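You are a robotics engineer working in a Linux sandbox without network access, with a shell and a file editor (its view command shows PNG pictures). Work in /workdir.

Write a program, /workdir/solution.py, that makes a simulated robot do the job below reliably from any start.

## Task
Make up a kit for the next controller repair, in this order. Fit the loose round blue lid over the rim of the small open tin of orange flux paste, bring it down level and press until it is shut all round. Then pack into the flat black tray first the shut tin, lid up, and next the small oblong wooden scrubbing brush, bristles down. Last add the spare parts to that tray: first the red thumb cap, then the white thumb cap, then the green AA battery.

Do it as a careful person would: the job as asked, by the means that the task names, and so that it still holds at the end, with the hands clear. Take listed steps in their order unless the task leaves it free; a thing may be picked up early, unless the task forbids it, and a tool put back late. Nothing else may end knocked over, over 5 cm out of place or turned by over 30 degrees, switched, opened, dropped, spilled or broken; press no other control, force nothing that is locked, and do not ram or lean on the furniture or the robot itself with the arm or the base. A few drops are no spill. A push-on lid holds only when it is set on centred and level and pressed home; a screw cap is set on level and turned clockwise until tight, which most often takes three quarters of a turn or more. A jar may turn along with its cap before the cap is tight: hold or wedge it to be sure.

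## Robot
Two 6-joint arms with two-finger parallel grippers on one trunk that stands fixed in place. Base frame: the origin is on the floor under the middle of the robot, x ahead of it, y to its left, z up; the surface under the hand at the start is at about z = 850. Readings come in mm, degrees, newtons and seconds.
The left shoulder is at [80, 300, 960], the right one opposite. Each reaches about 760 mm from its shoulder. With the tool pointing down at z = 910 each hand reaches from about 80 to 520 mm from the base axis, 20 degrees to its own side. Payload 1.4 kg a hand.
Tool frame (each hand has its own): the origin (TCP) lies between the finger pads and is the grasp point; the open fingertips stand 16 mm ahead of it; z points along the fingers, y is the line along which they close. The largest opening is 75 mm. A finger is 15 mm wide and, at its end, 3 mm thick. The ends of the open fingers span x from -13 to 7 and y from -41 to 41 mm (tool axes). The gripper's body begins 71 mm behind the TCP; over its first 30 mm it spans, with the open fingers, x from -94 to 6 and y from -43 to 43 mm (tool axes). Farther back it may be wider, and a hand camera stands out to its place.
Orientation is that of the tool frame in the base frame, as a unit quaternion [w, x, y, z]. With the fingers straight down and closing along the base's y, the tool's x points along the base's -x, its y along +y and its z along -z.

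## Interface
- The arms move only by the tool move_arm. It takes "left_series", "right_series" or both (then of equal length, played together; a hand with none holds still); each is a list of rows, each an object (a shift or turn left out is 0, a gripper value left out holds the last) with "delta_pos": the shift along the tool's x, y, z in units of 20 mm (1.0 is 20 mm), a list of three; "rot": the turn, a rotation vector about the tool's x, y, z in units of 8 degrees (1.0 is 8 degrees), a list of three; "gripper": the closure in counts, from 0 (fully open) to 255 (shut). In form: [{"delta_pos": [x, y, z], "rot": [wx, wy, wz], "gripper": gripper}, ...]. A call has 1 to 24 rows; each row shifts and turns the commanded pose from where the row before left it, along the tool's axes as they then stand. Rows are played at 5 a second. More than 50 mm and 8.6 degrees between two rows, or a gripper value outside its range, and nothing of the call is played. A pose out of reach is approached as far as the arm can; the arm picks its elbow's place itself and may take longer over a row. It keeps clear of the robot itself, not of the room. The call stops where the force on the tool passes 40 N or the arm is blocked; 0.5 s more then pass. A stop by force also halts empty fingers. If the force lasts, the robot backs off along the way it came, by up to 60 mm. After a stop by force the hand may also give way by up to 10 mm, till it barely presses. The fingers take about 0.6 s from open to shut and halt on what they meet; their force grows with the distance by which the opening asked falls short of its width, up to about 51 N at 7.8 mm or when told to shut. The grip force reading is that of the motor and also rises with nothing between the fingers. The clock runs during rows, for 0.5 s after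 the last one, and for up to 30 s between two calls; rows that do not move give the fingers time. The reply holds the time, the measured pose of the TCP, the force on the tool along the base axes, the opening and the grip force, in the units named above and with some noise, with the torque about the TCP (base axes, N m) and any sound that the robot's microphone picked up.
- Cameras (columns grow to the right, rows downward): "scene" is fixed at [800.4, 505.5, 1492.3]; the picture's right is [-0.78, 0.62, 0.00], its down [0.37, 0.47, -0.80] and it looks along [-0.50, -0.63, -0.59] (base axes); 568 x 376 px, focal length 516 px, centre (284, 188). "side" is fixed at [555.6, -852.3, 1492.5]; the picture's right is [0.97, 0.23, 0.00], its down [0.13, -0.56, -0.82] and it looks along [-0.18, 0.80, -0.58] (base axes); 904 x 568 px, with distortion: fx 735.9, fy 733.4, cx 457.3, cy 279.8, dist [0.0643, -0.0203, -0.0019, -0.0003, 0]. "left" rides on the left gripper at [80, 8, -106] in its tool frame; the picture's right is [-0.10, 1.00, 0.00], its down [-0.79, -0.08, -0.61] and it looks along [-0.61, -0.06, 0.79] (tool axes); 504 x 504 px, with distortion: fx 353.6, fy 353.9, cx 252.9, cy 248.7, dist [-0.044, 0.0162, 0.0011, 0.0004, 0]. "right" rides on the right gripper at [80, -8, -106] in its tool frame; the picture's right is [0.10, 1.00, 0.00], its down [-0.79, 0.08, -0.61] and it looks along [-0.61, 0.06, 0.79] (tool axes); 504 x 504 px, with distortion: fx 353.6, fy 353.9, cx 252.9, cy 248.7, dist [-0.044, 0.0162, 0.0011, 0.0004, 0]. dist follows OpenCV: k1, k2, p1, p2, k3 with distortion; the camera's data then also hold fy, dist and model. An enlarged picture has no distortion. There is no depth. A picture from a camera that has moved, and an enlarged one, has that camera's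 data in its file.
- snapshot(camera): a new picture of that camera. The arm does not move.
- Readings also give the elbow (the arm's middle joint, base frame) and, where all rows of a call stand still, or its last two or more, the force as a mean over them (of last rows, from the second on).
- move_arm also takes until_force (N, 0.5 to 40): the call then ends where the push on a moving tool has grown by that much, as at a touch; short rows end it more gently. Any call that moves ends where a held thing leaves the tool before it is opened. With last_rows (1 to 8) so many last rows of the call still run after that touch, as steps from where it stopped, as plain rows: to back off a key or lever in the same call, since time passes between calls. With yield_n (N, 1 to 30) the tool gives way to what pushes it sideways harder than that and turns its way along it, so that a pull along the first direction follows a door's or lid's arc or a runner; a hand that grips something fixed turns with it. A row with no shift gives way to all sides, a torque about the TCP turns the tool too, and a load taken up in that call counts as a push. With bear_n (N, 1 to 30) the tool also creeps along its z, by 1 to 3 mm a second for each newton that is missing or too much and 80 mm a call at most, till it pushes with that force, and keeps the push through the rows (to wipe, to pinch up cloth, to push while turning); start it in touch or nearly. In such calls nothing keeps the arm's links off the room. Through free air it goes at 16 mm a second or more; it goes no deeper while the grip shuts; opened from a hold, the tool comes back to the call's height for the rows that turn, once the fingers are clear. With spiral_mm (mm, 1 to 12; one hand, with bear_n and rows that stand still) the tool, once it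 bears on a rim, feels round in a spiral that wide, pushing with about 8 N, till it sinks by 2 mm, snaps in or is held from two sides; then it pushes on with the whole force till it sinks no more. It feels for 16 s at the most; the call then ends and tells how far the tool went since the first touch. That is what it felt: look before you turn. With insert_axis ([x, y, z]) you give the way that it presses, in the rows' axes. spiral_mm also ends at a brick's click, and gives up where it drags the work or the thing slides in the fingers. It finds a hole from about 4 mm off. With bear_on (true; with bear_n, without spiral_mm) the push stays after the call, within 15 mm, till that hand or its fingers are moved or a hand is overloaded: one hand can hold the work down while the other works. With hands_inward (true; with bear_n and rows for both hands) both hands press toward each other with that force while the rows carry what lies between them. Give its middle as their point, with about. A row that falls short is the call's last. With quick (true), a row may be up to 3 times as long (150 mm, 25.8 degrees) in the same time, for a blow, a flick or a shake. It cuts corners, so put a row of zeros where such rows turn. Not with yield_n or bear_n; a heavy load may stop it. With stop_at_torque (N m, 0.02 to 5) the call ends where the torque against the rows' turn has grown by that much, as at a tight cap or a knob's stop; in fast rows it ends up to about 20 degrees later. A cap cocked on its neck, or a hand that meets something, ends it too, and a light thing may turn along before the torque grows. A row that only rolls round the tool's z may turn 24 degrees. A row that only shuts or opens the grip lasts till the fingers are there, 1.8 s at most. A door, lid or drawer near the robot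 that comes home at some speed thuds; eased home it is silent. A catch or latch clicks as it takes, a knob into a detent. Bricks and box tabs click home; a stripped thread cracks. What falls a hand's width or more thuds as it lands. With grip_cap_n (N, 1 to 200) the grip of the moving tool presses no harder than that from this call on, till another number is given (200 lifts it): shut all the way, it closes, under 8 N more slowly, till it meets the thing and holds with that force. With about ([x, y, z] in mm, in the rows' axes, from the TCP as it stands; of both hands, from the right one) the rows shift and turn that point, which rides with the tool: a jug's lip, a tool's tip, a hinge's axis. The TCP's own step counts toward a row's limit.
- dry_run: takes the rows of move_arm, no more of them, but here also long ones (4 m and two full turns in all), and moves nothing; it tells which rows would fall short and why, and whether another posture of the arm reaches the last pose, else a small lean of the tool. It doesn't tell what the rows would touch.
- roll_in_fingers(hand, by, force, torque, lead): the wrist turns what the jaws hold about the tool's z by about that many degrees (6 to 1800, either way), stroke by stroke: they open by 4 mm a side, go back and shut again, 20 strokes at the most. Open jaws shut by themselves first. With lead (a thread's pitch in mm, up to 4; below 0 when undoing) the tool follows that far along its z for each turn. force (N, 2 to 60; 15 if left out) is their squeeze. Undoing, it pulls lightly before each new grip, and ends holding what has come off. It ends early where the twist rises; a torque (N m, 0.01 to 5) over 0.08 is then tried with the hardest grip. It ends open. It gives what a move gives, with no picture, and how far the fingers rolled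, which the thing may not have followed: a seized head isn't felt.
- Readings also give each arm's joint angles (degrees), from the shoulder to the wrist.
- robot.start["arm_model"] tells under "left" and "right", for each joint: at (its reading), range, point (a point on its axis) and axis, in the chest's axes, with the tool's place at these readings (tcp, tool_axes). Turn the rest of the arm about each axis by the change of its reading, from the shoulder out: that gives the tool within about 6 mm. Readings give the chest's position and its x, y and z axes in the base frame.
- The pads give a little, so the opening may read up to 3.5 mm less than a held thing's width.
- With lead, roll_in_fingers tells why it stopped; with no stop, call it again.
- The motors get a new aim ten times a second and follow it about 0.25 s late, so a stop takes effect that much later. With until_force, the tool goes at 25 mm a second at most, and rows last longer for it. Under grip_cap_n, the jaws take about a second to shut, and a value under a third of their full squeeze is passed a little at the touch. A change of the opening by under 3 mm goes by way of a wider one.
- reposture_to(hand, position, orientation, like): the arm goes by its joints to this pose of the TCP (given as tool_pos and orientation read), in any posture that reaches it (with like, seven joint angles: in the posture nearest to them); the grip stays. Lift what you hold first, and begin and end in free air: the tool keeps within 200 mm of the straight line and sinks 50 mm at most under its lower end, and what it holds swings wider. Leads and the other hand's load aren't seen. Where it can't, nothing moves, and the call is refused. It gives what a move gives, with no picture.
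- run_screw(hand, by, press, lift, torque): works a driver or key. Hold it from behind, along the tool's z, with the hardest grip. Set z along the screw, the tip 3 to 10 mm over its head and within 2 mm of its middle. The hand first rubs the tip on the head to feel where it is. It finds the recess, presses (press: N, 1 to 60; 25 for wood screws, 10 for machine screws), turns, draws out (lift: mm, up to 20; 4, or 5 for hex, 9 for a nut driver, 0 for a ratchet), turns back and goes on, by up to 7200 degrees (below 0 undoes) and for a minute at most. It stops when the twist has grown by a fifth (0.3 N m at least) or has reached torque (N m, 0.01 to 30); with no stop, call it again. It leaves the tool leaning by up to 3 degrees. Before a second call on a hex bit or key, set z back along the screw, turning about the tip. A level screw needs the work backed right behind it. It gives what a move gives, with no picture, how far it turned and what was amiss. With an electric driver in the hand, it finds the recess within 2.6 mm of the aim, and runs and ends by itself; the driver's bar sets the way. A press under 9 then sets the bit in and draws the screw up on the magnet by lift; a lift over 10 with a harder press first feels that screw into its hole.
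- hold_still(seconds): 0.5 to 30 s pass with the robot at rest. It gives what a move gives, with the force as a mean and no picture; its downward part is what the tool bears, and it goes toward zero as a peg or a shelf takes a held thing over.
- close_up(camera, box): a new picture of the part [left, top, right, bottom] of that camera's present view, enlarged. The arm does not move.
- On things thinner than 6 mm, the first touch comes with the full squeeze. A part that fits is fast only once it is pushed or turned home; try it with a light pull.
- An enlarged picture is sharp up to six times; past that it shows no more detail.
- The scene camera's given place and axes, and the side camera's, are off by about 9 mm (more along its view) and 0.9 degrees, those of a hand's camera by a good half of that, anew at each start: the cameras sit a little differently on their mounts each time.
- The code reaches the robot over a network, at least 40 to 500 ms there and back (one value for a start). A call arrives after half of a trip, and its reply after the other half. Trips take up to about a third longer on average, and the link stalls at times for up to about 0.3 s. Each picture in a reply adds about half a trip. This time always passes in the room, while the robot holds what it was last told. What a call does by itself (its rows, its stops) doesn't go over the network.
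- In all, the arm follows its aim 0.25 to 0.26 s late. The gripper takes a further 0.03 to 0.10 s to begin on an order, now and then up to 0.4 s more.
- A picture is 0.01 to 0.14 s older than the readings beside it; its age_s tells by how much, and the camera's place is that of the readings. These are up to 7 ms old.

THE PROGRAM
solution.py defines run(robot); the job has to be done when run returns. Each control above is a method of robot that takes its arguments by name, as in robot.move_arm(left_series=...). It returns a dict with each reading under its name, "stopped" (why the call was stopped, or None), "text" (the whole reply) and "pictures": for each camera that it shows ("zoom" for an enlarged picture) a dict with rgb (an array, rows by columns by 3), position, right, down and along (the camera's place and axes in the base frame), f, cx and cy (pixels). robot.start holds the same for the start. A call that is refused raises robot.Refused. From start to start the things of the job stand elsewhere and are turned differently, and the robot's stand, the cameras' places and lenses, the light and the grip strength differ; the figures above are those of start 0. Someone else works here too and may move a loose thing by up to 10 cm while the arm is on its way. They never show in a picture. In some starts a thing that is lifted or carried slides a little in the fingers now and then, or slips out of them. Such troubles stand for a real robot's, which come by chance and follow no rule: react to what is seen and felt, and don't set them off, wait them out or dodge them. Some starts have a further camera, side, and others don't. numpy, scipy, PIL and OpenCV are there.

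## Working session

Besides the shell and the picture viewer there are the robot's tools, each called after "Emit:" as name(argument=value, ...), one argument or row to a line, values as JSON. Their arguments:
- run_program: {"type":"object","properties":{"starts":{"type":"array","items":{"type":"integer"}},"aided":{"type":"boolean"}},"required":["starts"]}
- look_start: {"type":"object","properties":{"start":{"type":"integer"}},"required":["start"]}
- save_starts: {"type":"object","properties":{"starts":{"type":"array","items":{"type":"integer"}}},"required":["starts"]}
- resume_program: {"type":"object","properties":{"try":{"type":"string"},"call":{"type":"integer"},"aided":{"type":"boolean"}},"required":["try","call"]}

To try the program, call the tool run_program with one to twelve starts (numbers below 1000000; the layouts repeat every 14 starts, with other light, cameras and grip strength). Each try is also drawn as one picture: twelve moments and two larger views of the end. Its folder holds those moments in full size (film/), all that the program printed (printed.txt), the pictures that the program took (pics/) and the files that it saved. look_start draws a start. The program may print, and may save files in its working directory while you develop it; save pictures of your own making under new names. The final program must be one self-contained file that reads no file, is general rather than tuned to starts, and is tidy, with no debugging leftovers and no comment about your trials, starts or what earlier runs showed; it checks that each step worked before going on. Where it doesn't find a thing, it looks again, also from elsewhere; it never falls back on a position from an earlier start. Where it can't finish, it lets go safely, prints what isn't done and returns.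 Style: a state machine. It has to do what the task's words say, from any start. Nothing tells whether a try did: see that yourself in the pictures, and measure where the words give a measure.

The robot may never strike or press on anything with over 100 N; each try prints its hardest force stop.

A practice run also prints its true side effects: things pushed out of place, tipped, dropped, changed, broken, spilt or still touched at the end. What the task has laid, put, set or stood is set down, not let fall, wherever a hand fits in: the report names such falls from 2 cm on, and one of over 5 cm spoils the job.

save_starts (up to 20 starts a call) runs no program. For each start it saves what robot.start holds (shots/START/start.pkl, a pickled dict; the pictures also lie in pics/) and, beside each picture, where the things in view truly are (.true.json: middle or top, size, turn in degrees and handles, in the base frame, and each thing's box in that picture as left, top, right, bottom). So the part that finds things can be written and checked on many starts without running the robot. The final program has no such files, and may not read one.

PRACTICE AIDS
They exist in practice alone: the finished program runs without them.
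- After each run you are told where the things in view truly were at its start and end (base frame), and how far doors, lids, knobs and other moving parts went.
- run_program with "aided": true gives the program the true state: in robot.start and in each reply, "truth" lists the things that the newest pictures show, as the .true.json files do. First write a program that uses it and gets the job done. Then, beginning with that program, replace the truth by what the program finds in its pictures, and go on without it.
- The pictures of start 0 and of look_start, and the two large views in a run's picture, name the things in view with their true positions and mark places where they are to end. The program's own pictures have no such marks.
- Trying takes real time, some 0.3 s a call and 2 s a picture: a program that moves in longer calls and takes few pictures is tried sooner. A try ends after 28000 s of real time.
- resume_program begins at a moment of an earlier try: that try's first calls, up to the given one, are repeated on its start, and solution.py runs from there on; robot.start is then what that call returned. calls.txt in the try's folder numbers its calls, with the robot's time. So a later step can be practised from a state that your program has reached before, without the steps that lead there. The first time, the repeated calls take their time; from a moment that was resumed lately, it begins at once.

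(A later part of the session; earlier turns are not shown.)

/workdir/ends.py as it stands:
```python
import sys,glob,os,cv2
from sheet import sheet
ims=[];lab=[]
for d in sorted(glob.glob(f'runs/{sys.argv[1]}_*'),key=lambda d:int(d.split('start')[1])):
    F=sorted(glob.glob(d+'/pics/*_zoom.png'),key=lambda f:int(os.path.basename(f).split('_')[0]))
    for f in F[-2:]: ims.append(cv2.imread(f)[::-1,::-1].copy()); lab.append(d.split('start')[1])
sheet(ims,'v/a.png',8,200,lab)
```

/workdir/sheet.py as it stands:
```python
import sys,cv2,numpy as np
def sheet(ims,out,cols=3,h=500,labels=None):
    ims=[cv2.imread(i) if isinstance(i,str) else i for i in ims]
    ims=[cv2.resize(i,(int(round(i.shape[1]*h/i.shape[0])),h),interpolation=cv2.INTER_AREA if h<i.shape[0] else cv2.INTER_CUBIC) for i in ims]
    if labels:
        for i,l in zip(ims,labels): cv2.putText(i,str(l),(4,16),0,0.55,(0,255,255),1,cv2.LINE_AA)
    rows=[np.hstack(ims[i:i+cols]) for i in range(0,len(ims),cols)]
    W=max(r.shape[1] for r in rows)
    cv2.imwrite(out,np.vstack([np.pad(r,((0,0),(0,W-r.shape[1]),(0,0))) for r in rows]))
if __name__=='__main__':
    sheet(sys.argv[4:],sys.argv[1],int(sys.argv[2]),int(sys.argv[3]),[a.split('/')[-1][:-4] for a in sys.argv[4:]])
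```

Emit:
run_program(
  starts=[74,75,76,77,78,79,80,81,82,83,84,85],
)

```text
start 74: the program ran to its end; ended at 382 s after 240 calls; force stops 0; side effects: none; picture: runs/030_start74/film.png
truly, at the start (base frame, mm): flux tin middle [477.0, -274.0, 859.0], turned 25.0 degrees; board tray top [620.0, -20.0, 852.0], turned -90.0 degrees; board brush middle [659.0, -245.0, 867.0], turned 143.0 degrees; spare thumb cap middle [494.0, 144.0, 859.0], turned -91.0 degrees; spare thumb cap middle [438.0, 111.0, 859.0], turned 124.0 degrees; aa battery middle [393.0, 39.0, 857.0], turned -154.0 degrees; rubber stamp middle [665.0, 335.0, 889.0], turned -90.0 degrees; sponge middle [650.0, 170.0, 866.0]; repair ticket middle [637.0, 450.0, 850.0], turned -90.0 degrees; ink pad middle [750.0, 445.0, 858.0], turned -90.0 degrees; new joystick module middle [746.0, 160.0, 863.0], turned -90.0 degrees; scrap tray middle [770.0, 250.0, 867.0], turned -90.0 degrees; worn joystick module middle [773.0, 272.0, 863.0], turned -90.0 degrees; worn joystick module middle [773.0, 233.0, 863.0], turned -50.0 degrees; board tray middle [620.0, -20.0, 856.0], turned -90.0 degrees; new joystick module middle [746.0, 122.0, 863.0], turned -90.0 degrees
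truly, at the end (base frame, mm): flux tin middle [609.0, -5.0, 861.0], turned 55.0 degrees; board tray top [620.0, -20.0, 852.0], turned -90.0 degrees; board brush middle [642.0, -68.0, 869.0], turned -175.0 degrees; spare thumb cap middle [560.0, 24.0, 861.0], turned -99.0 degrees; spare thumb cap middle [559.0, -32.0, 861.0], turned 106.0 degrees; aa battery middle [561.0, -63.0, 859.0], turned -127.0 degrees; repair ticket middle [637.0, 450.0, 850.0], turned -90.0 degrees; rubber stamp middle [665.0, 335.0, 889.0], turned -90.0 degrees; insulating tape middle [470.0, -90.0, 859.0], turned -90.0 degrees
truly, parts that move: flux remover spray trigger turns from 0 (shut) to 20 (open) degrees: -0 at the start, -0 to -0 on the way, -0 at the end
The kit is made up.

start 75: the program ran to its end; ended at 437 s after 257 calls; force stops 0; side effects: none; picture: runs/030_start75/film.png
truly, at the start (base frame, mm): flux tin middle [541.0, -320.0, 859.0], turned 152.0 degrees; board tray top [610.0, -3.0, 852.0], turned 2.0 degrees; board brush middle [697.0, -262.0, 867.0], turned 19.0 degrees; spare thumb cap middle [562.0, 125.0, 859.0], turned -149.0 degrees; spare thumb cap middle [450.0, 86.0, 859.0], turned -87.0 degrees; aa battery middle [474.0, -3.0, 857.0], turned 144.0 degrees; rubber stamp middle [665.0, 335.0, 889.0], turned -90.0 degrees; sponge middle [650.0, 170.0, 866.0]; repair ticket middle [637.0, 450.0, 850.0], turned -90.0 degrees; ink pad middle [750.0, 445.0, 858.0], turned -90.0 degrees; board tray middle [610.0, -3.0, 856.0], turned 2.0 degrees; new joystick module middle [746.0, 160.0, 863.0], turned -90.0 degrees; scrap tray middle [770.0, 250.0, 867.0], turned -90.0 degrees; worn joystick module middle [773.0,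 272.0, 863.0], turned -90.0 degrees; worn joystick module middle [773.0, 233.0, 863.0], turned -50.0 degrees; new joystick module middle [746.0, 122.0, 863.0], turned -90.0 degrees
truly, at the end (base frame, mm): flux tin middle [569.0, -11.0, 861.0], turned -174.0 degrees; board tray top [610.0, -3.0, 852.0], turned 2.0 degrees; board brush middle [637.0, -49.0, 869.0], turned 26.0 degrees; spare thumb cap middle [559.0, 55.0, 861.0], turned -150.0 degrees; spare thumb cap middle [555.0, -66.0, 861.0], turned -77.0 degrees; aa battery middle [623.0, 55.0, 859.0], turned 155.0 degrees; repair ticket middle [637.0, 450.0, 850.0], turned -90.0 degrees; rubber stamp middle [665.0, 335.0, 889.0], turned -90.0 degrees; insulating tape middle [470.0, -90.0, 859.0], turned -90.0 degrees; tweezers middle [691.0, -668.0, 853.0], turned -90.0 degrees; ink pad middle [750.0, 445.0, 858.0], turned -90.0 degrees
truly, parts that move: tweezers leg turns from 0 (shut) to 4 (open) degrees: -0 at the start, -0 to -0 on the way, -0 at the end; flux remover spray trigger turns from 0 (shut) to 20 (open) degrees: -0 at the start, -0 to -0 on the way, -0 at the end; battery charger right release latch turns from 0 (shut) to 12 (open) degrees: -0 at the start, -0 to -0 on the way, -0 at the end
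The kit is made up.

start 76: the program ran to its end; ended at 381 s after 244 calls; force stops 0; side effects: none; picture: runs/030_start76/film.png
truly, at the start (base frame, mm): flux tin middle [514.0, -219.0, 859.0], turned -99.0 degrees; board tray top [562.0, 18.0, 852.0], turned 1.0 degrees; board brush middle [696.0, -133.0, 867.0], turned -23.0 degrees; spare thumb cap middle [465.0, 186.0, 859.0], turned 24.0 degrees; spare thumb cap middle [392.0, 154.0, 859.0], turned 153.0 degrees; aa battery middle [322.0, 61.0, 857.0], turned -56.0 degrees; flux tin lid middle [420.0, -110.0, 854.0], turned -90.0 degrees; sponge middle [600.0, 220.0, 866.0]; rubber stamp middle [615.0, 385.0, 889.0], turned -90.0 degrees; insulating tape middle [420.0, -40.0, 859.0], turned -90.0 degrees; repair ticket middle [587.0, 500.0, 850.0], turned -90.0 degrees; new joystick module middle [696.0, 210.0, 863.0], turned -90.0 degrees; scrap tray middle [720.0, 300.0, 867.0], turned -90.0 degrees; worn joystick module middle [723.0, 283.0, 863.0], turned -50.0 degrees; worn joystick module middle [723.0, 322.0, 863.0], turned -90.0 degrees; new joystick module middle [696.0, 172.0, 863.0], turned -90.0 degrees
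truly, at the end (base frame, mm): flux tin middle [527.0, -26.0, 861.0], turned -66.0 degrees; board tray top [562.0, 18.0, 852.0], turned 1.0 degrees; board brush middle [588.0, 53.0, 869.0], turned 50.0 degrees; spare thumb cap middle [505.0, 66.0, 861.0], turned 10.0 degrees; spare thumb cap middle [551.0, 77.0, 861.0], turned 140.0 degrees; aa battery middle [594.0, -15.0, 859.0], turned -31.0 degrees; repair ticket middle [587.0, 500.0, 850.0], turned -90.0 degrees; rubber stamp middle [615.0, 385.0, 889.0], turned -90.0 degrees; tweezers middle [641.0, -618.0, 853.0], turned -90.0 degrees; tweezers leg middle [646.0, -620.0, 853.0], turned to -0.0 degrees (shut 0.0, open 4.0); ink pad middle [700.0, 495.0, 858.0], turned -90.0 degrees; pry tool middle [666.0, -605.0, 852.0], turned -94.0 degrees; sponge middle [600.0, 220.0, 866.0]
truly, parts that move: tweezers leg turns from 0 (shut) to 4 (open) degrees: -0 at the start, -0 to -0 on the way, -0 at the end; flux remover spray trigger turns from 0 (shut) to 20 (open) degrees: -0 at the start, -0 to -0 on the way, -0 at the end; ultrasonic cleaner start button slides from 0 (shut) to 2 (open) mm: -0 at the start, -0 to -0 on the way, -0 at the end; battery charger left release latch turns from 0 (shut) to 12 (open) degrees: -0 at the start, -0 to -0 on the way, -0 at the end
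The kit is made up.

start 77: the program ran to its end; ended at 479 s after 273 calls; force stops 0; side effects: none; picture: runs/030_start77/film.png
truly, at the start (base frame, mm): flux tin middle [458.0, -204.0, 859.0], turned 44.0 degrees; board tray top [620.0, 30.0, 852.0], turned -90.0 degrees; board brush middle [561.0, -241.0, 867.0], turned 91.0 degrees; spare thumb cap middle [483.0, 181.0, 859.0], turned 72.0 degrees; spare thumb cap middle [399.0, 106.0, 859.0], turned -49.0 degrees; aa battery middle [466.0, 100.0, 857.0], turned -146.0 degrees; flux tin lid middle [470.0, -110.0, 854.0], turned -90.0 degrees; sponge middle [650.0, 220.0, 866.0]; insulating tape middle [470.0, -40.0, 859.0], turned -90.0 degrees; rubber stamp middle [665.0, 385.0, 889.0], turned -90.0 degrees; repair ticket middle [637.0, 500.0, 850.0], turned -90.0 degrees; board tray middle [620.0, 30.0, 856.0], turned -90.0 degrees; new joystick module middle [746.0, 210.0, 863.0], turned -90.0 degrees; new joystick module middle [746.0, 172.0, 863.0], turned -90.0 degrees; scrap tray middle [770.0, 300.0, 867.0], turned -90.0 degrees; worn joystick module middle [773.0, 283.0, 863.0], turned -50.0 degrees
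truly, at the end (base frame, mm): flux tin middle [577.0, 18.0, 861.0], turned 67.0 degrees; board tray top [620.0, 29.0, 852.0], turned -90.0 degrees; board brush middle [648.0, -12.0, 869.0], turned 25.0 degrees; spare thumb cap middle [561.0, 73.0, 861.0], turned 48.0 degrees; spare thumb cap middle [556.0, -29.0, 861.0], turned -23.0 degrees; aa battery middle [613.0, 72.0, 859.0], turned 157.0 degrees; repair ticket middle [637.0, 500.0, 850.0], turned -90.0 degrees; rubber stamp middle [665.0, 385.0, 889.0], turned -90.0 degrees; tweezers middle [691.0, -618.0, 853.0], turned -90.0 degrees; ink pad middle [750.0, 495.0, 858.0], turned -90.0 degrees; tweezers leg middle [696.0, -620.0, 853.0], turned to -0.0 degrees (shut 0.0, open 4.0)
truly, parts that move: tweezers leg turns from 0 (shut) to 4 (open) degrees: -0 at the start, -0 to -0 on the way, -0 at the end; flux remover spray trigger turns from 0 (shut) to 20 (open) degrees: -0 at the start, -0 to -0 on the way, -0 at the end
The kit is made up.

start 78: the program ran to its end; ended at 388 s after 247 calls; force stops 0; side effects: none; picture: runs/030_start78/film.png
truly, at the start (base frame, mm): flux tin middle [514.0, -327.0, 859.0], turned 174.0 degrees; board tray top [620.0, -70.0, 852.0], turned -90.0 degrees; board brush middle [723.0, -351.0, 867.0], turned -129.0 degrees; spare thumb cap middle [576.0, 135.0, 859.0], turned 137.0 degrees; spare thumb cap middle [350.0, 24.0, 859.0], turned 150.0 degrees; aa battery middle [474.0, -70.0, 857.0], turned 31.0 degrees; repair ticket middle [637.0, 400.0, 850.0], turned -90.0 degrees; rubber stamp middle [665.0, 285.0, 889.0], turned -90.0 degrees; sponge middle [650.0, 120.0, 866.0]; ink pad middle [750.0, 395.0, 858.0], turned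 -90.0 degrees; worn joystick module middle [773.0, 222.0, 863.0], turned -90.0 degrees; scrap tray middle [770.0, 200.0, 867.0], turned -90.0 degrees; new joystick module middle [746.0, 110.0, 863.0], turned -90.0 degrees; flux tin lid middle [470.0, -210.0, 854.0], turned -90.0 degrees; new joystick module middle [746.0, 72.0, 863.0], turned -90.0 degrees; tweezers middle [691.0, -718.0, 853.0], turned -90.0 degrees
truly, at the end (base frame, mm): flux tin middle [573.0, -80.0, 861.0], turned -157.0 degrees; board tray top [619.0, -68.0, 852.0], turned -91.0 degrees; board brush middle [656.0, -17.0, 869.0], turned -163.0 degrees; spare thumb cap middle [559.0, -21.0, 861.0], turned 118.0 degrees; spare thumb cap middle [538.0, -126.0, 861.0], turned 125.0 degrees; aa battery middle [637.0, -113.0, 859.0], turned 19.0 degrees; repair ticket middle [637.0, 400.0, 850.0], turned -90.0 degrees; insulating tape middle [470.0, -140.0, 859.0], turned -90.0 degrees; rubber stamp middle [665.0, 285.0, 889.0], turned -90.0 degrees
truly, parts that move: tweezers leg turns from 0 (shut) to 4 (open) degrees: -0 at the start, -0 to -0 on the way, -0 at the end; flux remover spray trigger turns from 0 (shut) to 20 (open) degrees: -0 at the start, -0 to -0 on the way, -0 at the end; battery charger right release latch turns from 0 (shut) to 12 (open) degrees: -0 at the start, -0 to -0 on the way, -0 at the end
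The kit is made up.

start 79: the program ran to its end; ended at 447 s after 249 calls; force stops 0; side effects: none; picture: runs/030_start79/film.png
truly, at the start (base frame, mm): flux tin middle [520.0, -378.0, 859.0], turned -118.0 degrees; board tray top [651.0, -106.0, 852.0], turned -95.0 degrees; board brush middle [698.0, -350.0, 867.0], turned -156.0 degrees; spare thumb cap middle [477.0, 152.0, 859.0], turned -156.0 degrees; spare thumb cap middle [347.0, 62.0, 859.0], turned -164.0 degrees; aa battery middle [386.0, 12.0, 857.0], turned 172.0 degrees; repair ticket middle [637.0, 400.0, 850.0], turned -90.0 degrees; rubber stamp middle [665.0, 285.0, 889.0], turned -90.0 degrees; sponge middle [650.0, 120.0, 866.0]; ink pad middle [750.0, 395.0, 858.0], turned -90.0 degrees; worn joystick module middle [773.0, 222.0, 863.0], turned -90.0 degrees; scrap tray middle [770.0, 200.0, 867.0], turned -90.0 degrees; new joystick module middle [746.0, 110.0, 863.0], turned -90.0 degrees; flux tin lid middle [470.0, -210.0, 854.0], turned -90.0 degrees; new joystick module middle [746.0, 72.0, 863.0], turned -90.0 degrees; tweezers middle [691.0, -718.0, 853.0], turned -90.0 degrees
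truly, at the end (base frame, mm): flux tin middle [606.0, -135.0, 861.0], turned -90.0 degrees; board tray top [651.0, -104.0, 852.0], turned -94.0 degrees; board brush middle [675.0, -72.0, 869.0], turned -158.0 degrees; spare thumb cap middle [621.0, -38.0, 861.0], turned -161.0 degrees; spare thumb cap middle [591.0, -75.0, 861.0], turned 154.0 degrees; aa battery middle [672.0, -154.0, 859.0], turned -167.0 degrees; repair ticket middle [637.0, 400.0, 850.0], turned -90.0 degrees; insulating tape middle [470.0, -140.0, 859.0], turned -90.0 degrees; rubber stamp middle [665.0, 285.0, 889.0], turned -90.0 degrees
truly, parts that move: tweezers leg turns from 0 (shut) to 4 (open) degrees: -0 at the start, -0 to -0 on the way, -0 at the end; flux remover spray trigger turns from 0 (shut) to 20 (open) degrees: -0 at the start, -0 to -0 on the way, -0 at the end; battery charger right release latch turns from 0 (shut) to 12 (open) degrees: -0 at the start, -0 to -0 on the way, -0 at the end; ultrasonic cleaner start button slides from 0 (shut) to 2 (open) mm: -0 at the start, -0 to -0 on the way, -0 at the end
The kit is made up.

start 80: the program ran to its end; ended at 515 s after 305 calls; force stops 0; side effects: none; picture: runs/030_start80/film.png
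truly, at the start (base frame, mm): flux tin middle [425.0, -255.0, 859.0], turned 40.0 degrees; board tray top [618.0, -70.0, 852.0], turned -61.0 degrees; board brush middle [673.0, -261.0, 867.0], turned -160.0 degrees; spare thumb cap middle [527.0, 186.0, 859.0], turned -53.0 degrees; spare thumb cap middle [341.0, 171.0, 859.0], turned 120.0 degrees; aa battery middle [336.0, 126.0, 857.0], turned 163.0 degrees; sponge middle [600.0, 220.0, 866.0]; flux tin lid middle [420.0, -110.0, 854.0], turned -90.0 degrees; rubber stamp middle [615.0, 385.0, 889.0], turned -90.0 degrees; repair ticket middle [587.0, 500.0, 850.0], turned -90.0 degrees; insulating tape middle [420.0, -40.0, 859.0], turned -90.0 degrees; new joystick module middle [696.0, 210.0, 863.0], turned -90.0 degrees; scrap tray middle [720.0, 300.0, 867.0], turned -90.0 degrees; new joystick module middle [696.0, 172.0, 863.0], turned -90.0 degrees; worn joystick module middle [723.0, 283.0, 863.0], turned -50.0 degrees; worn joystick module middle [723.0, 322.0, 863.0], turned -90.0 degrees
truly, at the end (base frame, mm): flux tin middle [587.0, -113.0, 861.0], turned 48.0 degrees; board tray top [618.0, -70.0, 852.0], turned -61.0 degrees; board brush middle [611.0, -12.0, 869.0], turned -153.0 degrees; spare thumb cap middle [544.0, -57.0, 861.0], turned -60.0 degrees; spare thumb cap middle [636.0, -114.0, 861.0], turned 78.0 degrees; aa battery middle [647.0, -65.0, 859.0], turned -158.0 degrees; repair ticket middle [587.0, 500.0, 850.0], turned -90.0 degrees; rubber stamp middle [615.0, 385.0, 889.0], turned -90.0 degrees; tweezers middle [641.0, -618.0, 853.0], turned -90.0 degrees; ink pad middle [700.0, 495.0, 858.0], turned -90.0 degrees; tweezers leg middle [646.0, -620.0, 853.0], turned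 to -0.0 degrees (shut 0.0, open 4.0); sponge middle [600.0, 220.0, 866.0]; pry tool middle [666.0, -605.0, 852.0], turned -94.0 degrees
truly, parts that move: tweezers leg turns from 0 (shut) to 4 (open) degrees: -0 at the start, -0 to -0 on the way, -0 at the end; flux remover spray trigger turns from 0 (shut) to 20 (open) degrees: -0 at the start, -0 to -0 on the way, -0 at the end; ultrasonic cleaner start button slides from 0 (shut) to 2 (open) mm: -0 at the start, -0 to -0 on the way, -0 at the end; battery charger right release latch turns from 0 (shut) to 12 (open) degrees: -0 at the start, -0 to -0 on the way, -0 at the end
CARRY: the right arm was stopped: stopped in row 16 (right hand): the held thing left the tool; the commanded pose is now the measured one
The kit is made up.

start 81: the program ran to its end; ended at 432 s after 253 calls; force stops 0; side effects: none; picture: runs/030_start81/film.png
truly, at the start (base frame, mm): flux tin middle [453.0, -259.0, 859.0], turned -123.0 degrees; board tray top [620.0, -20.0, 852.0], turned -90.0 degrees; board brush middle [582.0, -185.0, 867.0], turned -32.0 degrees; spare thumb cap middle [554.0, 120.0, 859.0], turned 86.0 degrees; spare thumb cap middle [362.0, 101.0, 859.0], turned 11.0 degrees; aa battery middle [389.0, -19.0, 857.0], turned 134.0 degrees; flux tin lid middle [470.0, -160.0, 854.0], turned -90.0 degrees; insulating tape middle [470.0, -90.0, 859.0], turned -90.0 degrees; rubber stamp middle [665.0, 335.0, 889.0], turned -90.0 degrees; repair ticket middle [637.0, 450.0, 850.0], turned -90.0 degrees; sponge middle [650.0, 170.0, 866.0]; board tray middle [620.0, -20.0, 856.0], turned -90.0 degrees; ink pad middle [750.0, 445.0, 858.0], turned -90.0 degrees; new joystick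 module middle [746.0, 160.0, 863.0], turned -90.0 degrees; scrap tray middle [770.0, 250.0, 867.0], turned -90.0 degrees; worn joystick module middle [773.0, 272.0, 863.0], turned -90.0 degrees
truly, at the end (base frame, mm): flux tin middle [576.0, -32.0, 861.0], turned -104.0 degrees; board tray top [620.0, -20.0, 852.0], turned -90.0 degrees; board brush middle [645.0, -54.0, 869.0], turned 38.0 degrees; spare thumb cap middle [557.0, 25.0, 861.0], turned 79.0 degrees; spare thumb cap middle [603.0, 30.0, 861.0], turned 21.0 degrees; aa battery middle [661.0, 37.0, 859.0], turned 155.0 degrees; repair ticket middle [637.0, 450.0, 850.0], turned -90.0 degrees; rubber stamp middle [665.0, 335.0, 889.0], turned -90.0 degrees; ink pad middle [750.0, 445.0, 858.0], turned -90.0 degrees; insulating tape middle [470.0, -90.0, 859.0], turned -90.0 degrees
truly, parts that move: ultrasonic cleaner start button slides from 0 (shut) to 2 (open) mm: -0 at the start, -0 to -0 on the way, -0 at the end; flux remover spray trigger turns from 0 (shut) to 20 (open) degrees: -0 at the start, -0 to -0 on the way, -0 at the end
The kit is made up.

start 82: the program ran to its end; ended at 383 s after 255 calls; force stops 0; side effects: none; picture: runs/030_start82/film.png
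truly, at the start (base frame, mm): flux tin middle [495.0, -203.0, 859.0], turned -27.0 degrees; board tray top [640.0, -2.0, 852.0], turned 85.0 degrees; board brush middle [687.0, -161.0, 867.0], turned -163.0 degrees; spare thumb cap middle [569.0, 208.0, 859.0], turned 171.0 degrees; spare thumb cap middle [391.0, 55.0, 859.0], turned -154.0 degrees; aa battery middle [372.0, 179.0, 857.0], turned 143.0 degrees; flux tin lid middle [470.0, -110.0, 854.0], turned -90.0 degrees; sponge middle [650.0, 220.0, 866.0]; insulating tape middle [470.0, -40.0, 859.0], turned -90.0 degrees; rubber stamp middle [665.0, 385.0, 889.0], turned -90.0 degrees; repair ticket middle [637.0, 500.0, 850.0], turned -90.0 degrees; new joystick module middle [746.0, 210.0, 863.0], turned -90.0 degrees; new joystick module middle [746.0, 172.0, 863.0], turned -90.0 degrees; scrap tray middle [770.0, 300.0, 867.0], turned -90.0 degrees; worn joystick module middle [773.0, 283.0, 863.0], turned -50.0 degrees; worn joystick module middle [773.0, 322.0, 863.0], turned -90.0 degrees
truly, at the end (base frame, mm): flux tin middle [588.0, -28.0, 861.0], turned -14.0 degrees; board tray top [641.0, -2.0, 852.0], turned 85.0 degrees; board brush middle [665.0, -43.0, 869.0], turned -158.0 degrees; spare thumb cap middle [592.0, 44.0, 861.0], turned 156.0 degrees; spare thumb cap middle [649.0, 2.0, 861.0], turned -144.0 degrees; aa battery middle [653.0, 45.0, 859.0], turned 156.0 degrees; repair ticket middle [637.0, 500.0, 850.0], turned -90.0 degrees; rubber stamp middle [665.0, 385.0, 889.0], turned -90.0 degrees; tweezers middle [691.0, -618.0, 853.0], turned -90.0 degrees
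truly, parts that move: flux remover spray trigger turns from 0 (shut) to 20 (open) degrees: -0 at the start, -0 to -0 on the way, -0 at the end; ultrasonic cleaner start button slides from 0 (shut) to 2 (open) mm: -0 at the start, -0 to -0 on the way, -0 at the end
The kit is made up.

start 83: the program ran to its end; ended at 433 s after 250 calls; force stops 0; side effects: none; picture: runs/030_start83/film.png
truly, at the start (base frame, mm): flux tin middle [453.0, -303.0, 859.0], turned -139.0 degrees; board tray top [620.0, -20.0, 852.0], turned -90.0 degrees; board brush middle [744.0, -189.0, 867.0], turned 10.0 degrees; spare thumb cap middle [560.0, 186.0, 859.0], turned -152.0 degrees; spare thumb cap middle [416.0, 121.0, 859.0], turned 100.0 degrees; aa battery middle [354.0, 115.0, 857.0], turned -71.0 degrees; rubber stamp middle [665.0, 335.0, 889.0], turned -90.0 degrees; repair ticket middle [637.0, 450.0, 850.0], turned -90.0 degrees; sponge middle [650.0, 170.0, 866.0]; ink pad middle [750.0, 445.0, 858.0], turned -90.0 degrees; scrap tray middle [770.0, 250.0, 867.0], turned -90.0 degrees; new joystick module middle [746.0, 160.0, 863.0], turned -90.0 degrees; worn joystick module middle [773.0, 272.0, 863.0], turned -90.0 degrees; worn joystick module middle [773.0, 233.0, 863.0], turned -50.0 degrees; new joystick module middle [746.0, 122.0, 863.0], turned -90.0 degrees; board tray middle [620.0, -20.0, 856.0], turned -90.0 degrees
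truly, at the end (base frame, mm): flux tin middle [576.0, -26.0, 861.0], turned -108.0 degrees; board tray top [621.0, -21.0, 852.0], turned -90.0 degrees; board brush middle [658.0, -55.0, 869.0], turned 38.0 degrees; spare thumb cap middle [561.0, 35.0, 861.0], turned -179.0 degrees; spare thumb cap middle [553.0, -81.0, 861.0], turned 89.0 degrees; aa battery middle [620.0, 39.0, 859.0], turned -26.0 degrees; repair ticket middle [637.0, 450.0, 850.0], turned -90.0 degrees; rubber stamp middle [665.0, 335.0, 889.0], turned -90.0 degrees; insulating tape middle [470.0, -90.0, 859.0], turned -90.0 degrees; tweezers middle [691.0, -668.0, 853.0], turned -90.0 degrees
truly, parts that move: flux remover spray trigger turns from 0 (shut) to 20 (open) degrees: -0 at the start, -0 to -0 on the way, -0 at the end; ultrasonic cleaner start button slides from 0 (shut) to 2 (open) mm: -0 at the start, -0 to -0 on the way, -0 at the end
The kit is made up.

start 84: the program ran to its end; ended at 501 s after 246 calls; force stops 0; side effects: none; picture: runs/030_start84/film.png
truly, at the start (base frame, mm): flux tin middle [450.0, -295.0, 859.0], turned -56.0 degrees; board tray top [570.0, -20.0, 852.0], turned -90.0 degrees; board brush middle [559.0, -334.0, 867.0], turned 6.0 degrees; spare thumb cap middle [464.0, 147.0, 859.0], turned -167.0 degrees; spare thumb cap middle [382.0, 129.0, 859.0], turned -121.0 degrees; aa battery middle [308.0, 100.0, 857.0], turned -125.0 degrees; rubber stamp middle [615.0, 335.0, 889.0], turned -90.0 degrees; repair ticket middle [587.0, 450.0, 850.0], turned -90.0 degrees; sponge middle [600.0, 170.0, 866.0]; ink pad middle [700.0, 445.0, 858.0], turned -90.0 degrees; scrap tray middle [720.0, 250.0, 867.0], turned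 -90.0 degrees; worn joystick module middle [723.0, 272.0, 863.0], turned -90.0 degrees; new joystick module middle [696.0, 160.0, 863.0], turned -90.0 degrees; new joystick module middle [696.0, 122.0, 863.0], turned -90.0 degrees; tweezers middle [641.0, -668.0, 853.0], turned -90.0 degrees; tweezers leg middle [646.0, -670.0, 853.0], turned to -0.0 degrees (shut 0.0, open 4.0)
truly, at the end (base frame, mm): flux tin middle [563.0, 4.0, 861.0], turned -23.0 degrees; board tray top [570.0, -20.0, 852.0], turned -90.0 degrees; board brush middle [588.0, -63.0, 869.0], turned 24.0 degrees; spare thumb cap middle [512.0, 25.0, 861.0], turned -177.0 degrees; spare thumb cap middle [633.0, 25.0, 861.0], turned -121.0 degrees; aa battery middle [513.0, -47.0, 859.0], turned -136.0 degrees; repair ticket middle [587.0, 450.0, 850.0], turned -90.0 degrees; rubber stamp middle [615.0, 335.0, 889.0], turned -90.0 degrees; ink pad middle [700.0, 445.0, 858.0], turned -90.0 degrees; tweezers middle [641.0, -668.0, 853.0], turned -90.0 degrees; tweezers leg middle [646.0, -670.0, 853.0], turned to -0.0 degrees (shut 0.0, open 4.0); insulating tape middle [420.0, -90.0, 859.0], turned -90.0 degrees; pry tool middle [666.0, -655.0, 852.0], turned -94.0 degrees; sponge middle [600.0, 170.0, 866.0]
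truly, parts that move: tweezers leg turns from 0 (shut) to 4 (open) degrees: -0 at the start, -0 to -0 on the way, -0 at the end; flux remover spray trigger turns from 0 (shut) to 20 (open) degrees: -0 at the start, -0 to -0 on the way, -0 at the end
The kit is made up.

start 85: the program ran to its end; ended at 364 s after 241 calls; force stops 0; side effects: none; picture: runs/030_start85/film.png
truly, at the start (base frame, mm): flux tin middle [519.0, -337.0, 859.0], turned -62.0 degrees; board tray top [620.0, -70.0, 852.0], turned -90.0 degrees; board brush middle [690.0, -353.0, 867.0], turned -41.0 degrees; spare thumb cap middle [512.0, 68.0, 859.0], turned -49.0 degrees; spare thumb cap middle [450.0, 26.0, 859.0], turned 134.0 degrees; aa battery middle [352.0, -54.0, 857.0], turned -126.0 degrees; repair ticket middle [637.0, 400.0, 850.0], turned -90.0 degrees; rubber stamp middle [665.0, 285.0, 889.0], turned -90.0 degrees; sponge middle [650.0, 120.0, 866.0]; ink pad middle [750.0, 395.0, 858.0], turned -90.0 degrees; worn joystick module middle [773.0, 222.0, 863.0], turned -90.0 degrees; scrap tray middle [770.0, 200.0, 867.0], turned -90.0 degrees; worn joystick module middle [773.0, 183.0, 863.0], turned -50.0 degrees; new joystick module middle [746.0, 110.0, 863.0], turned -90.0 degrees; flux tin lid middle [470.0, -210.0, 854.0], turned -90.0 degrees; new joystick module middle [746.0, 72.0, 863.0], turned -90.0 degrees
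truly, at the end (base frame, mm): flux tin middle [575.0, -88.0, 861.0], turned -35.0 degrees; board tray top [620.0, -70.0, 852.0], turned -90.0 degrees; board brush middle [628.0, -22.0, 869.0], turned 11.0 degrees; spare thumb cap middle [632.0, -80.0, 861.0], turned -68.0 degrees; spare thumb cap middle [557.0, -27.0, 861.0], turned 120.0 degrees; aa battery middle [648.0, -132.0, 859.0], turned -163.0 degrees; repair ticket middle [637.0, 400.0, 850.0], turned -90.0 degrees; insulating tape middle [470.0, -140.0, 859.0], turned -90.0 degrees; rubber stamp middle [665.0, 285.0, 889.0], turned -90.0 degrees
truly, parts that move: flux remover spray trigger turns from 0 (shut) to 20 (open) degrees: -0 at the start, -0 to -0 on the way, -0 at the end; battery charger right release latch turns from 0 (shut) to 12 (open) degrees: -0 at the start, -0 to -0 on the way, -0 at the end
The kit is made up.
```

```bash
cd /workdir && python3 ends.py 030 && ls -la v/a.png solution.py && ls | head -80
```

```text
-rw-r--r-- 1 agent agent   71133 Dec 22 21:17 solution.py
-rw-r--r-- 1 agent agent 1164850 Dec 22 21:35 v/a.png
build.sh
cam0.py
dev.py
e1.py
e10.py
e11.py
e12.py
e13.py
e14.py
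e15.py
e16.py
e17.py
e18.py
e19.py
e2.py
e20.py
e21.py
e22.py
e23.py
e24.py
e25.py
e26.py
e27.py
e28.py
e29.py
e3.py
e30.py
e31.py
e32.py
e33.py
e4.py
e40.py
e41.py
e42.py
e43.py
e44.py
e45.py
e46.py
e47.py
e48.py
e49.py
e5.py
e50.py
e51.py
e6.py
e7.py
e8.py
e9.py
ed.py
ends.py
fit0.py
k0.py
lib0.py
n.sh
pics
pv.py
pw.py
ro.py
rp.py
runs
sheet.py
shots
sm.py
solution.py
src
src_018
src_020
src_026
src_028
src_030
src_v1
start0
t1.py
t10.py
t2.py
t3.py
t4.py
t5.py
t6.py
t7.py
```

View /workdir/v/a.png

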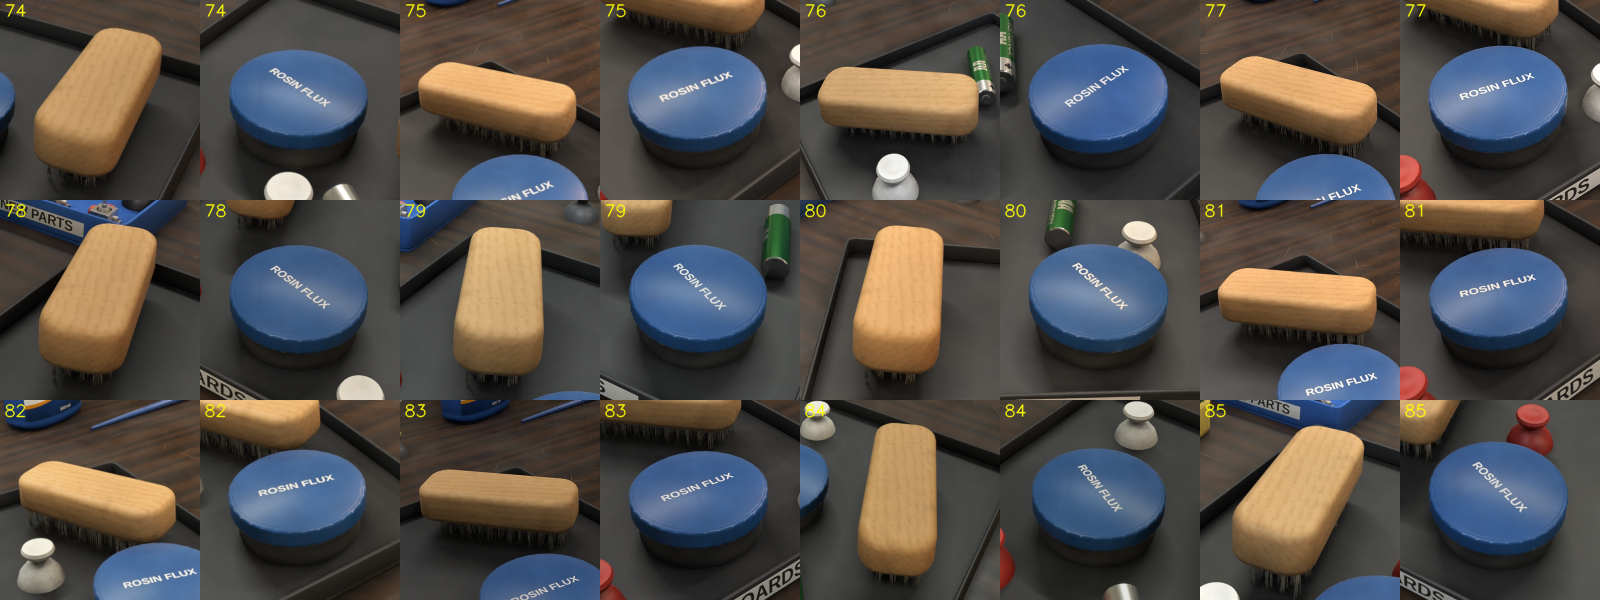

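```bash
cd /workdir && cat ends.py zs.py; ls runs | grep 030; cat runs/030_start80/printed.txt; echo ---; cat runs/030_start77/printed.txt; ls runs/030_start80
```

```text
import sys,glob,os,cv2
from sheet import sheet
ims=[];lab=[]
for d in sorted(glob.glob(f'runs/{sys.argv[1]}_*'),key=lambda d:int(d.split('start')[1])):
    F=sorted(glob.glob(d+'/pics/*_zoom.png'),key=lambda f:int(os.path.basename(f).split('_')[0]))
    for f in F[-2:]: ims.append(cv2.imread(f)[::-1,::-1].copy()); lab.append(d.split('start')[1])
sheet(ims,'v/a.png',8,200,lab)
import sys,glob,os,cv2,numpy as np
from sheet import sheet
ims=[];lab=[]; C=18
for r in sys.argv[1:]:
    F=sorted(glob.glob(f'runs/{r}/pics/*_zoom.png'),key=lambda f:int(os.path.basename(f).split('_')[0]))
    for f in F: ims.append(cv2.resize(cv2.imread(f)[::-1,::-1],(100,100),interpolation=cv2.INTER_AREA)); lab.append(r.split('start')[1]+':'+os.path.basename(f)[:3])
    while len(ims)%C: ims.append(np.zeros((100,100,3),np.uint8)); lab.append('')
sheet(ims,'v/a.png',C,100,lab)
030_start74
030_start75
030_start76
030_start77
030_start78
030_start79
030_start80
030_start81
030_start82
030_start83
030_start84
030_start85
CARRY: the right arm was stopped: stopped in row 16 (right hand): the held thing left the tool; the commanded pose is now the measured one
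The kit is made up.
---
The kit is made up.
calls.txt
film
film.png
pics
printed.txt
solution.py
```

```bash
cd /workdir && python3 zs.py 030_start80 030_start77 && cmp solution.py runs/030_start80/solution.py && echo same; grep -n "left the tool" runs/030_start80/calls.txt | cut -c1-300; wc -l runs/030_*/calls.txt
```

```text
same
  240 runs/030_start74/calls.txt
  257 runs/030_start75/calls.txt
  244 runs/030_start76/calls.txt
  273 runs/030_start77/calls.txt
  247 runs/030_start78/calls.txt
  249 runs/030_start79/calls.txt
  305 runs/030_start80/calls.txt
  253 runs/030_start81/calls.txt
  255 runs/030_start82/calls.txt
  250 runs/030_start83/calls.txt
  246 runs/030_start84/calls.txt
  241 runs/030_start85/calls.txt
 3060 total
```

View /workdir/v/a.png

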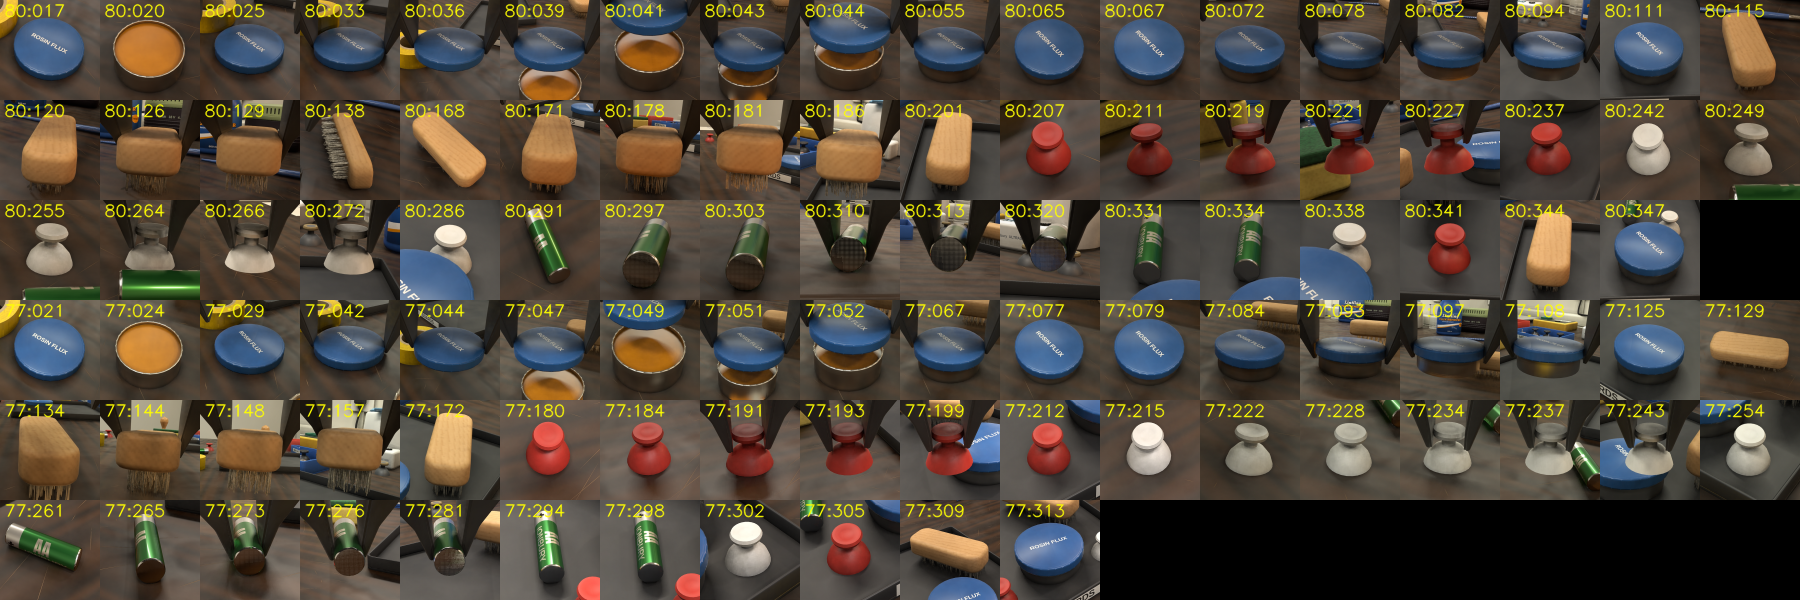

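```bash
cd /workdir && python3 -m py_compile solution.py && echo ok; grep -nE "open\(|imread|imwrite|pickle|truth|np\.load|np\.save|start ?[0-9]|trial|debug|TODO" solution.py; head -30 solution.py; for d in runs/030_*; do cmp -s solution.py $d/solution.py && echo -n "same " ; tail -1 $d/printed.txt; done
```

```text
ok
311:def fit_lines(view, image, lines, prior, trials, leeway):
312:    """The pose, near the best of some trials, at which straight lines (start, end, samples) lie on edges."""
321:    pixels = view.project(carry(trials, points))
323:    pose = trials[np.clip(contrast, -10, 18).sum(1).argmax()]
535:    trials = guess @ level_frame(*grid(*[np.linspace(-14, 14, 21)] * 2, [-3, 0, 3], range(-3, 4)).T)
536:    sighting = fit_lines(view, view.channel((0, 0.3, 0.7), logs=True), lines, guess, trials, [9, 9, 3, 1, 1, 3])
584:    trials = frame(grid(np.arange(-14, 14.1, 0.8), np.arange(-14, 14.1, 0.8), np.arange(-22, 23, 2)))
585:    sighting = fit_lines(view, view.channel((-1, 0, 0)), lines, np.eye(4), trials, [4, 4, 7, 0.35, 0.35, 0.35])
"""Make up the repair kit: shut the flux tin, then pack tin, brush, thumb caps and battery.

Lengths are in mm and angles in degrees; heights are counted from the bench top.
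A pose is a 4 x 4 matrix; that of a thing has its origin in the middle of the thing's foot.
A hold is the pose of a hand in the frame of the thing that it grips.
"""
from collections import Counter
from contextlib import suppress
from dataclasses import dataclass, replace
from enum import Enum, auto
from itertools import chain, pairwise

import cv2
import numpy as np
from numpy.linalg import inv, norm
from scipy.linalg import block_diag
from scipy.spatial.transform import Rotation

# ---------------------------------------------------------------------------- geometry

UP = np.array([0.0, 0.0, 1.0])


def spin(vector):
    return cv2.Rodrigues(np.radians(np.asarray(vector, float)))[0]


def frame(position, axes=np.eye(3)):
    pose = np.zeros(np.shape(position)[:-1] + (4, 4))
    pose[..., :3, :3], pose[..., :3, 3], pose[..., 3, 3] = axes, position, 1
same The kit is made up.
same The kit is made up.
same The kit is made up.
same The kit is made up.
same The kit is made up.
same The kit is made up.
same The kit is made up.
same The kit is made up.
same The kit is made up.
same The kit is made up.
same The kit is made up.
same The kit is made up.
```

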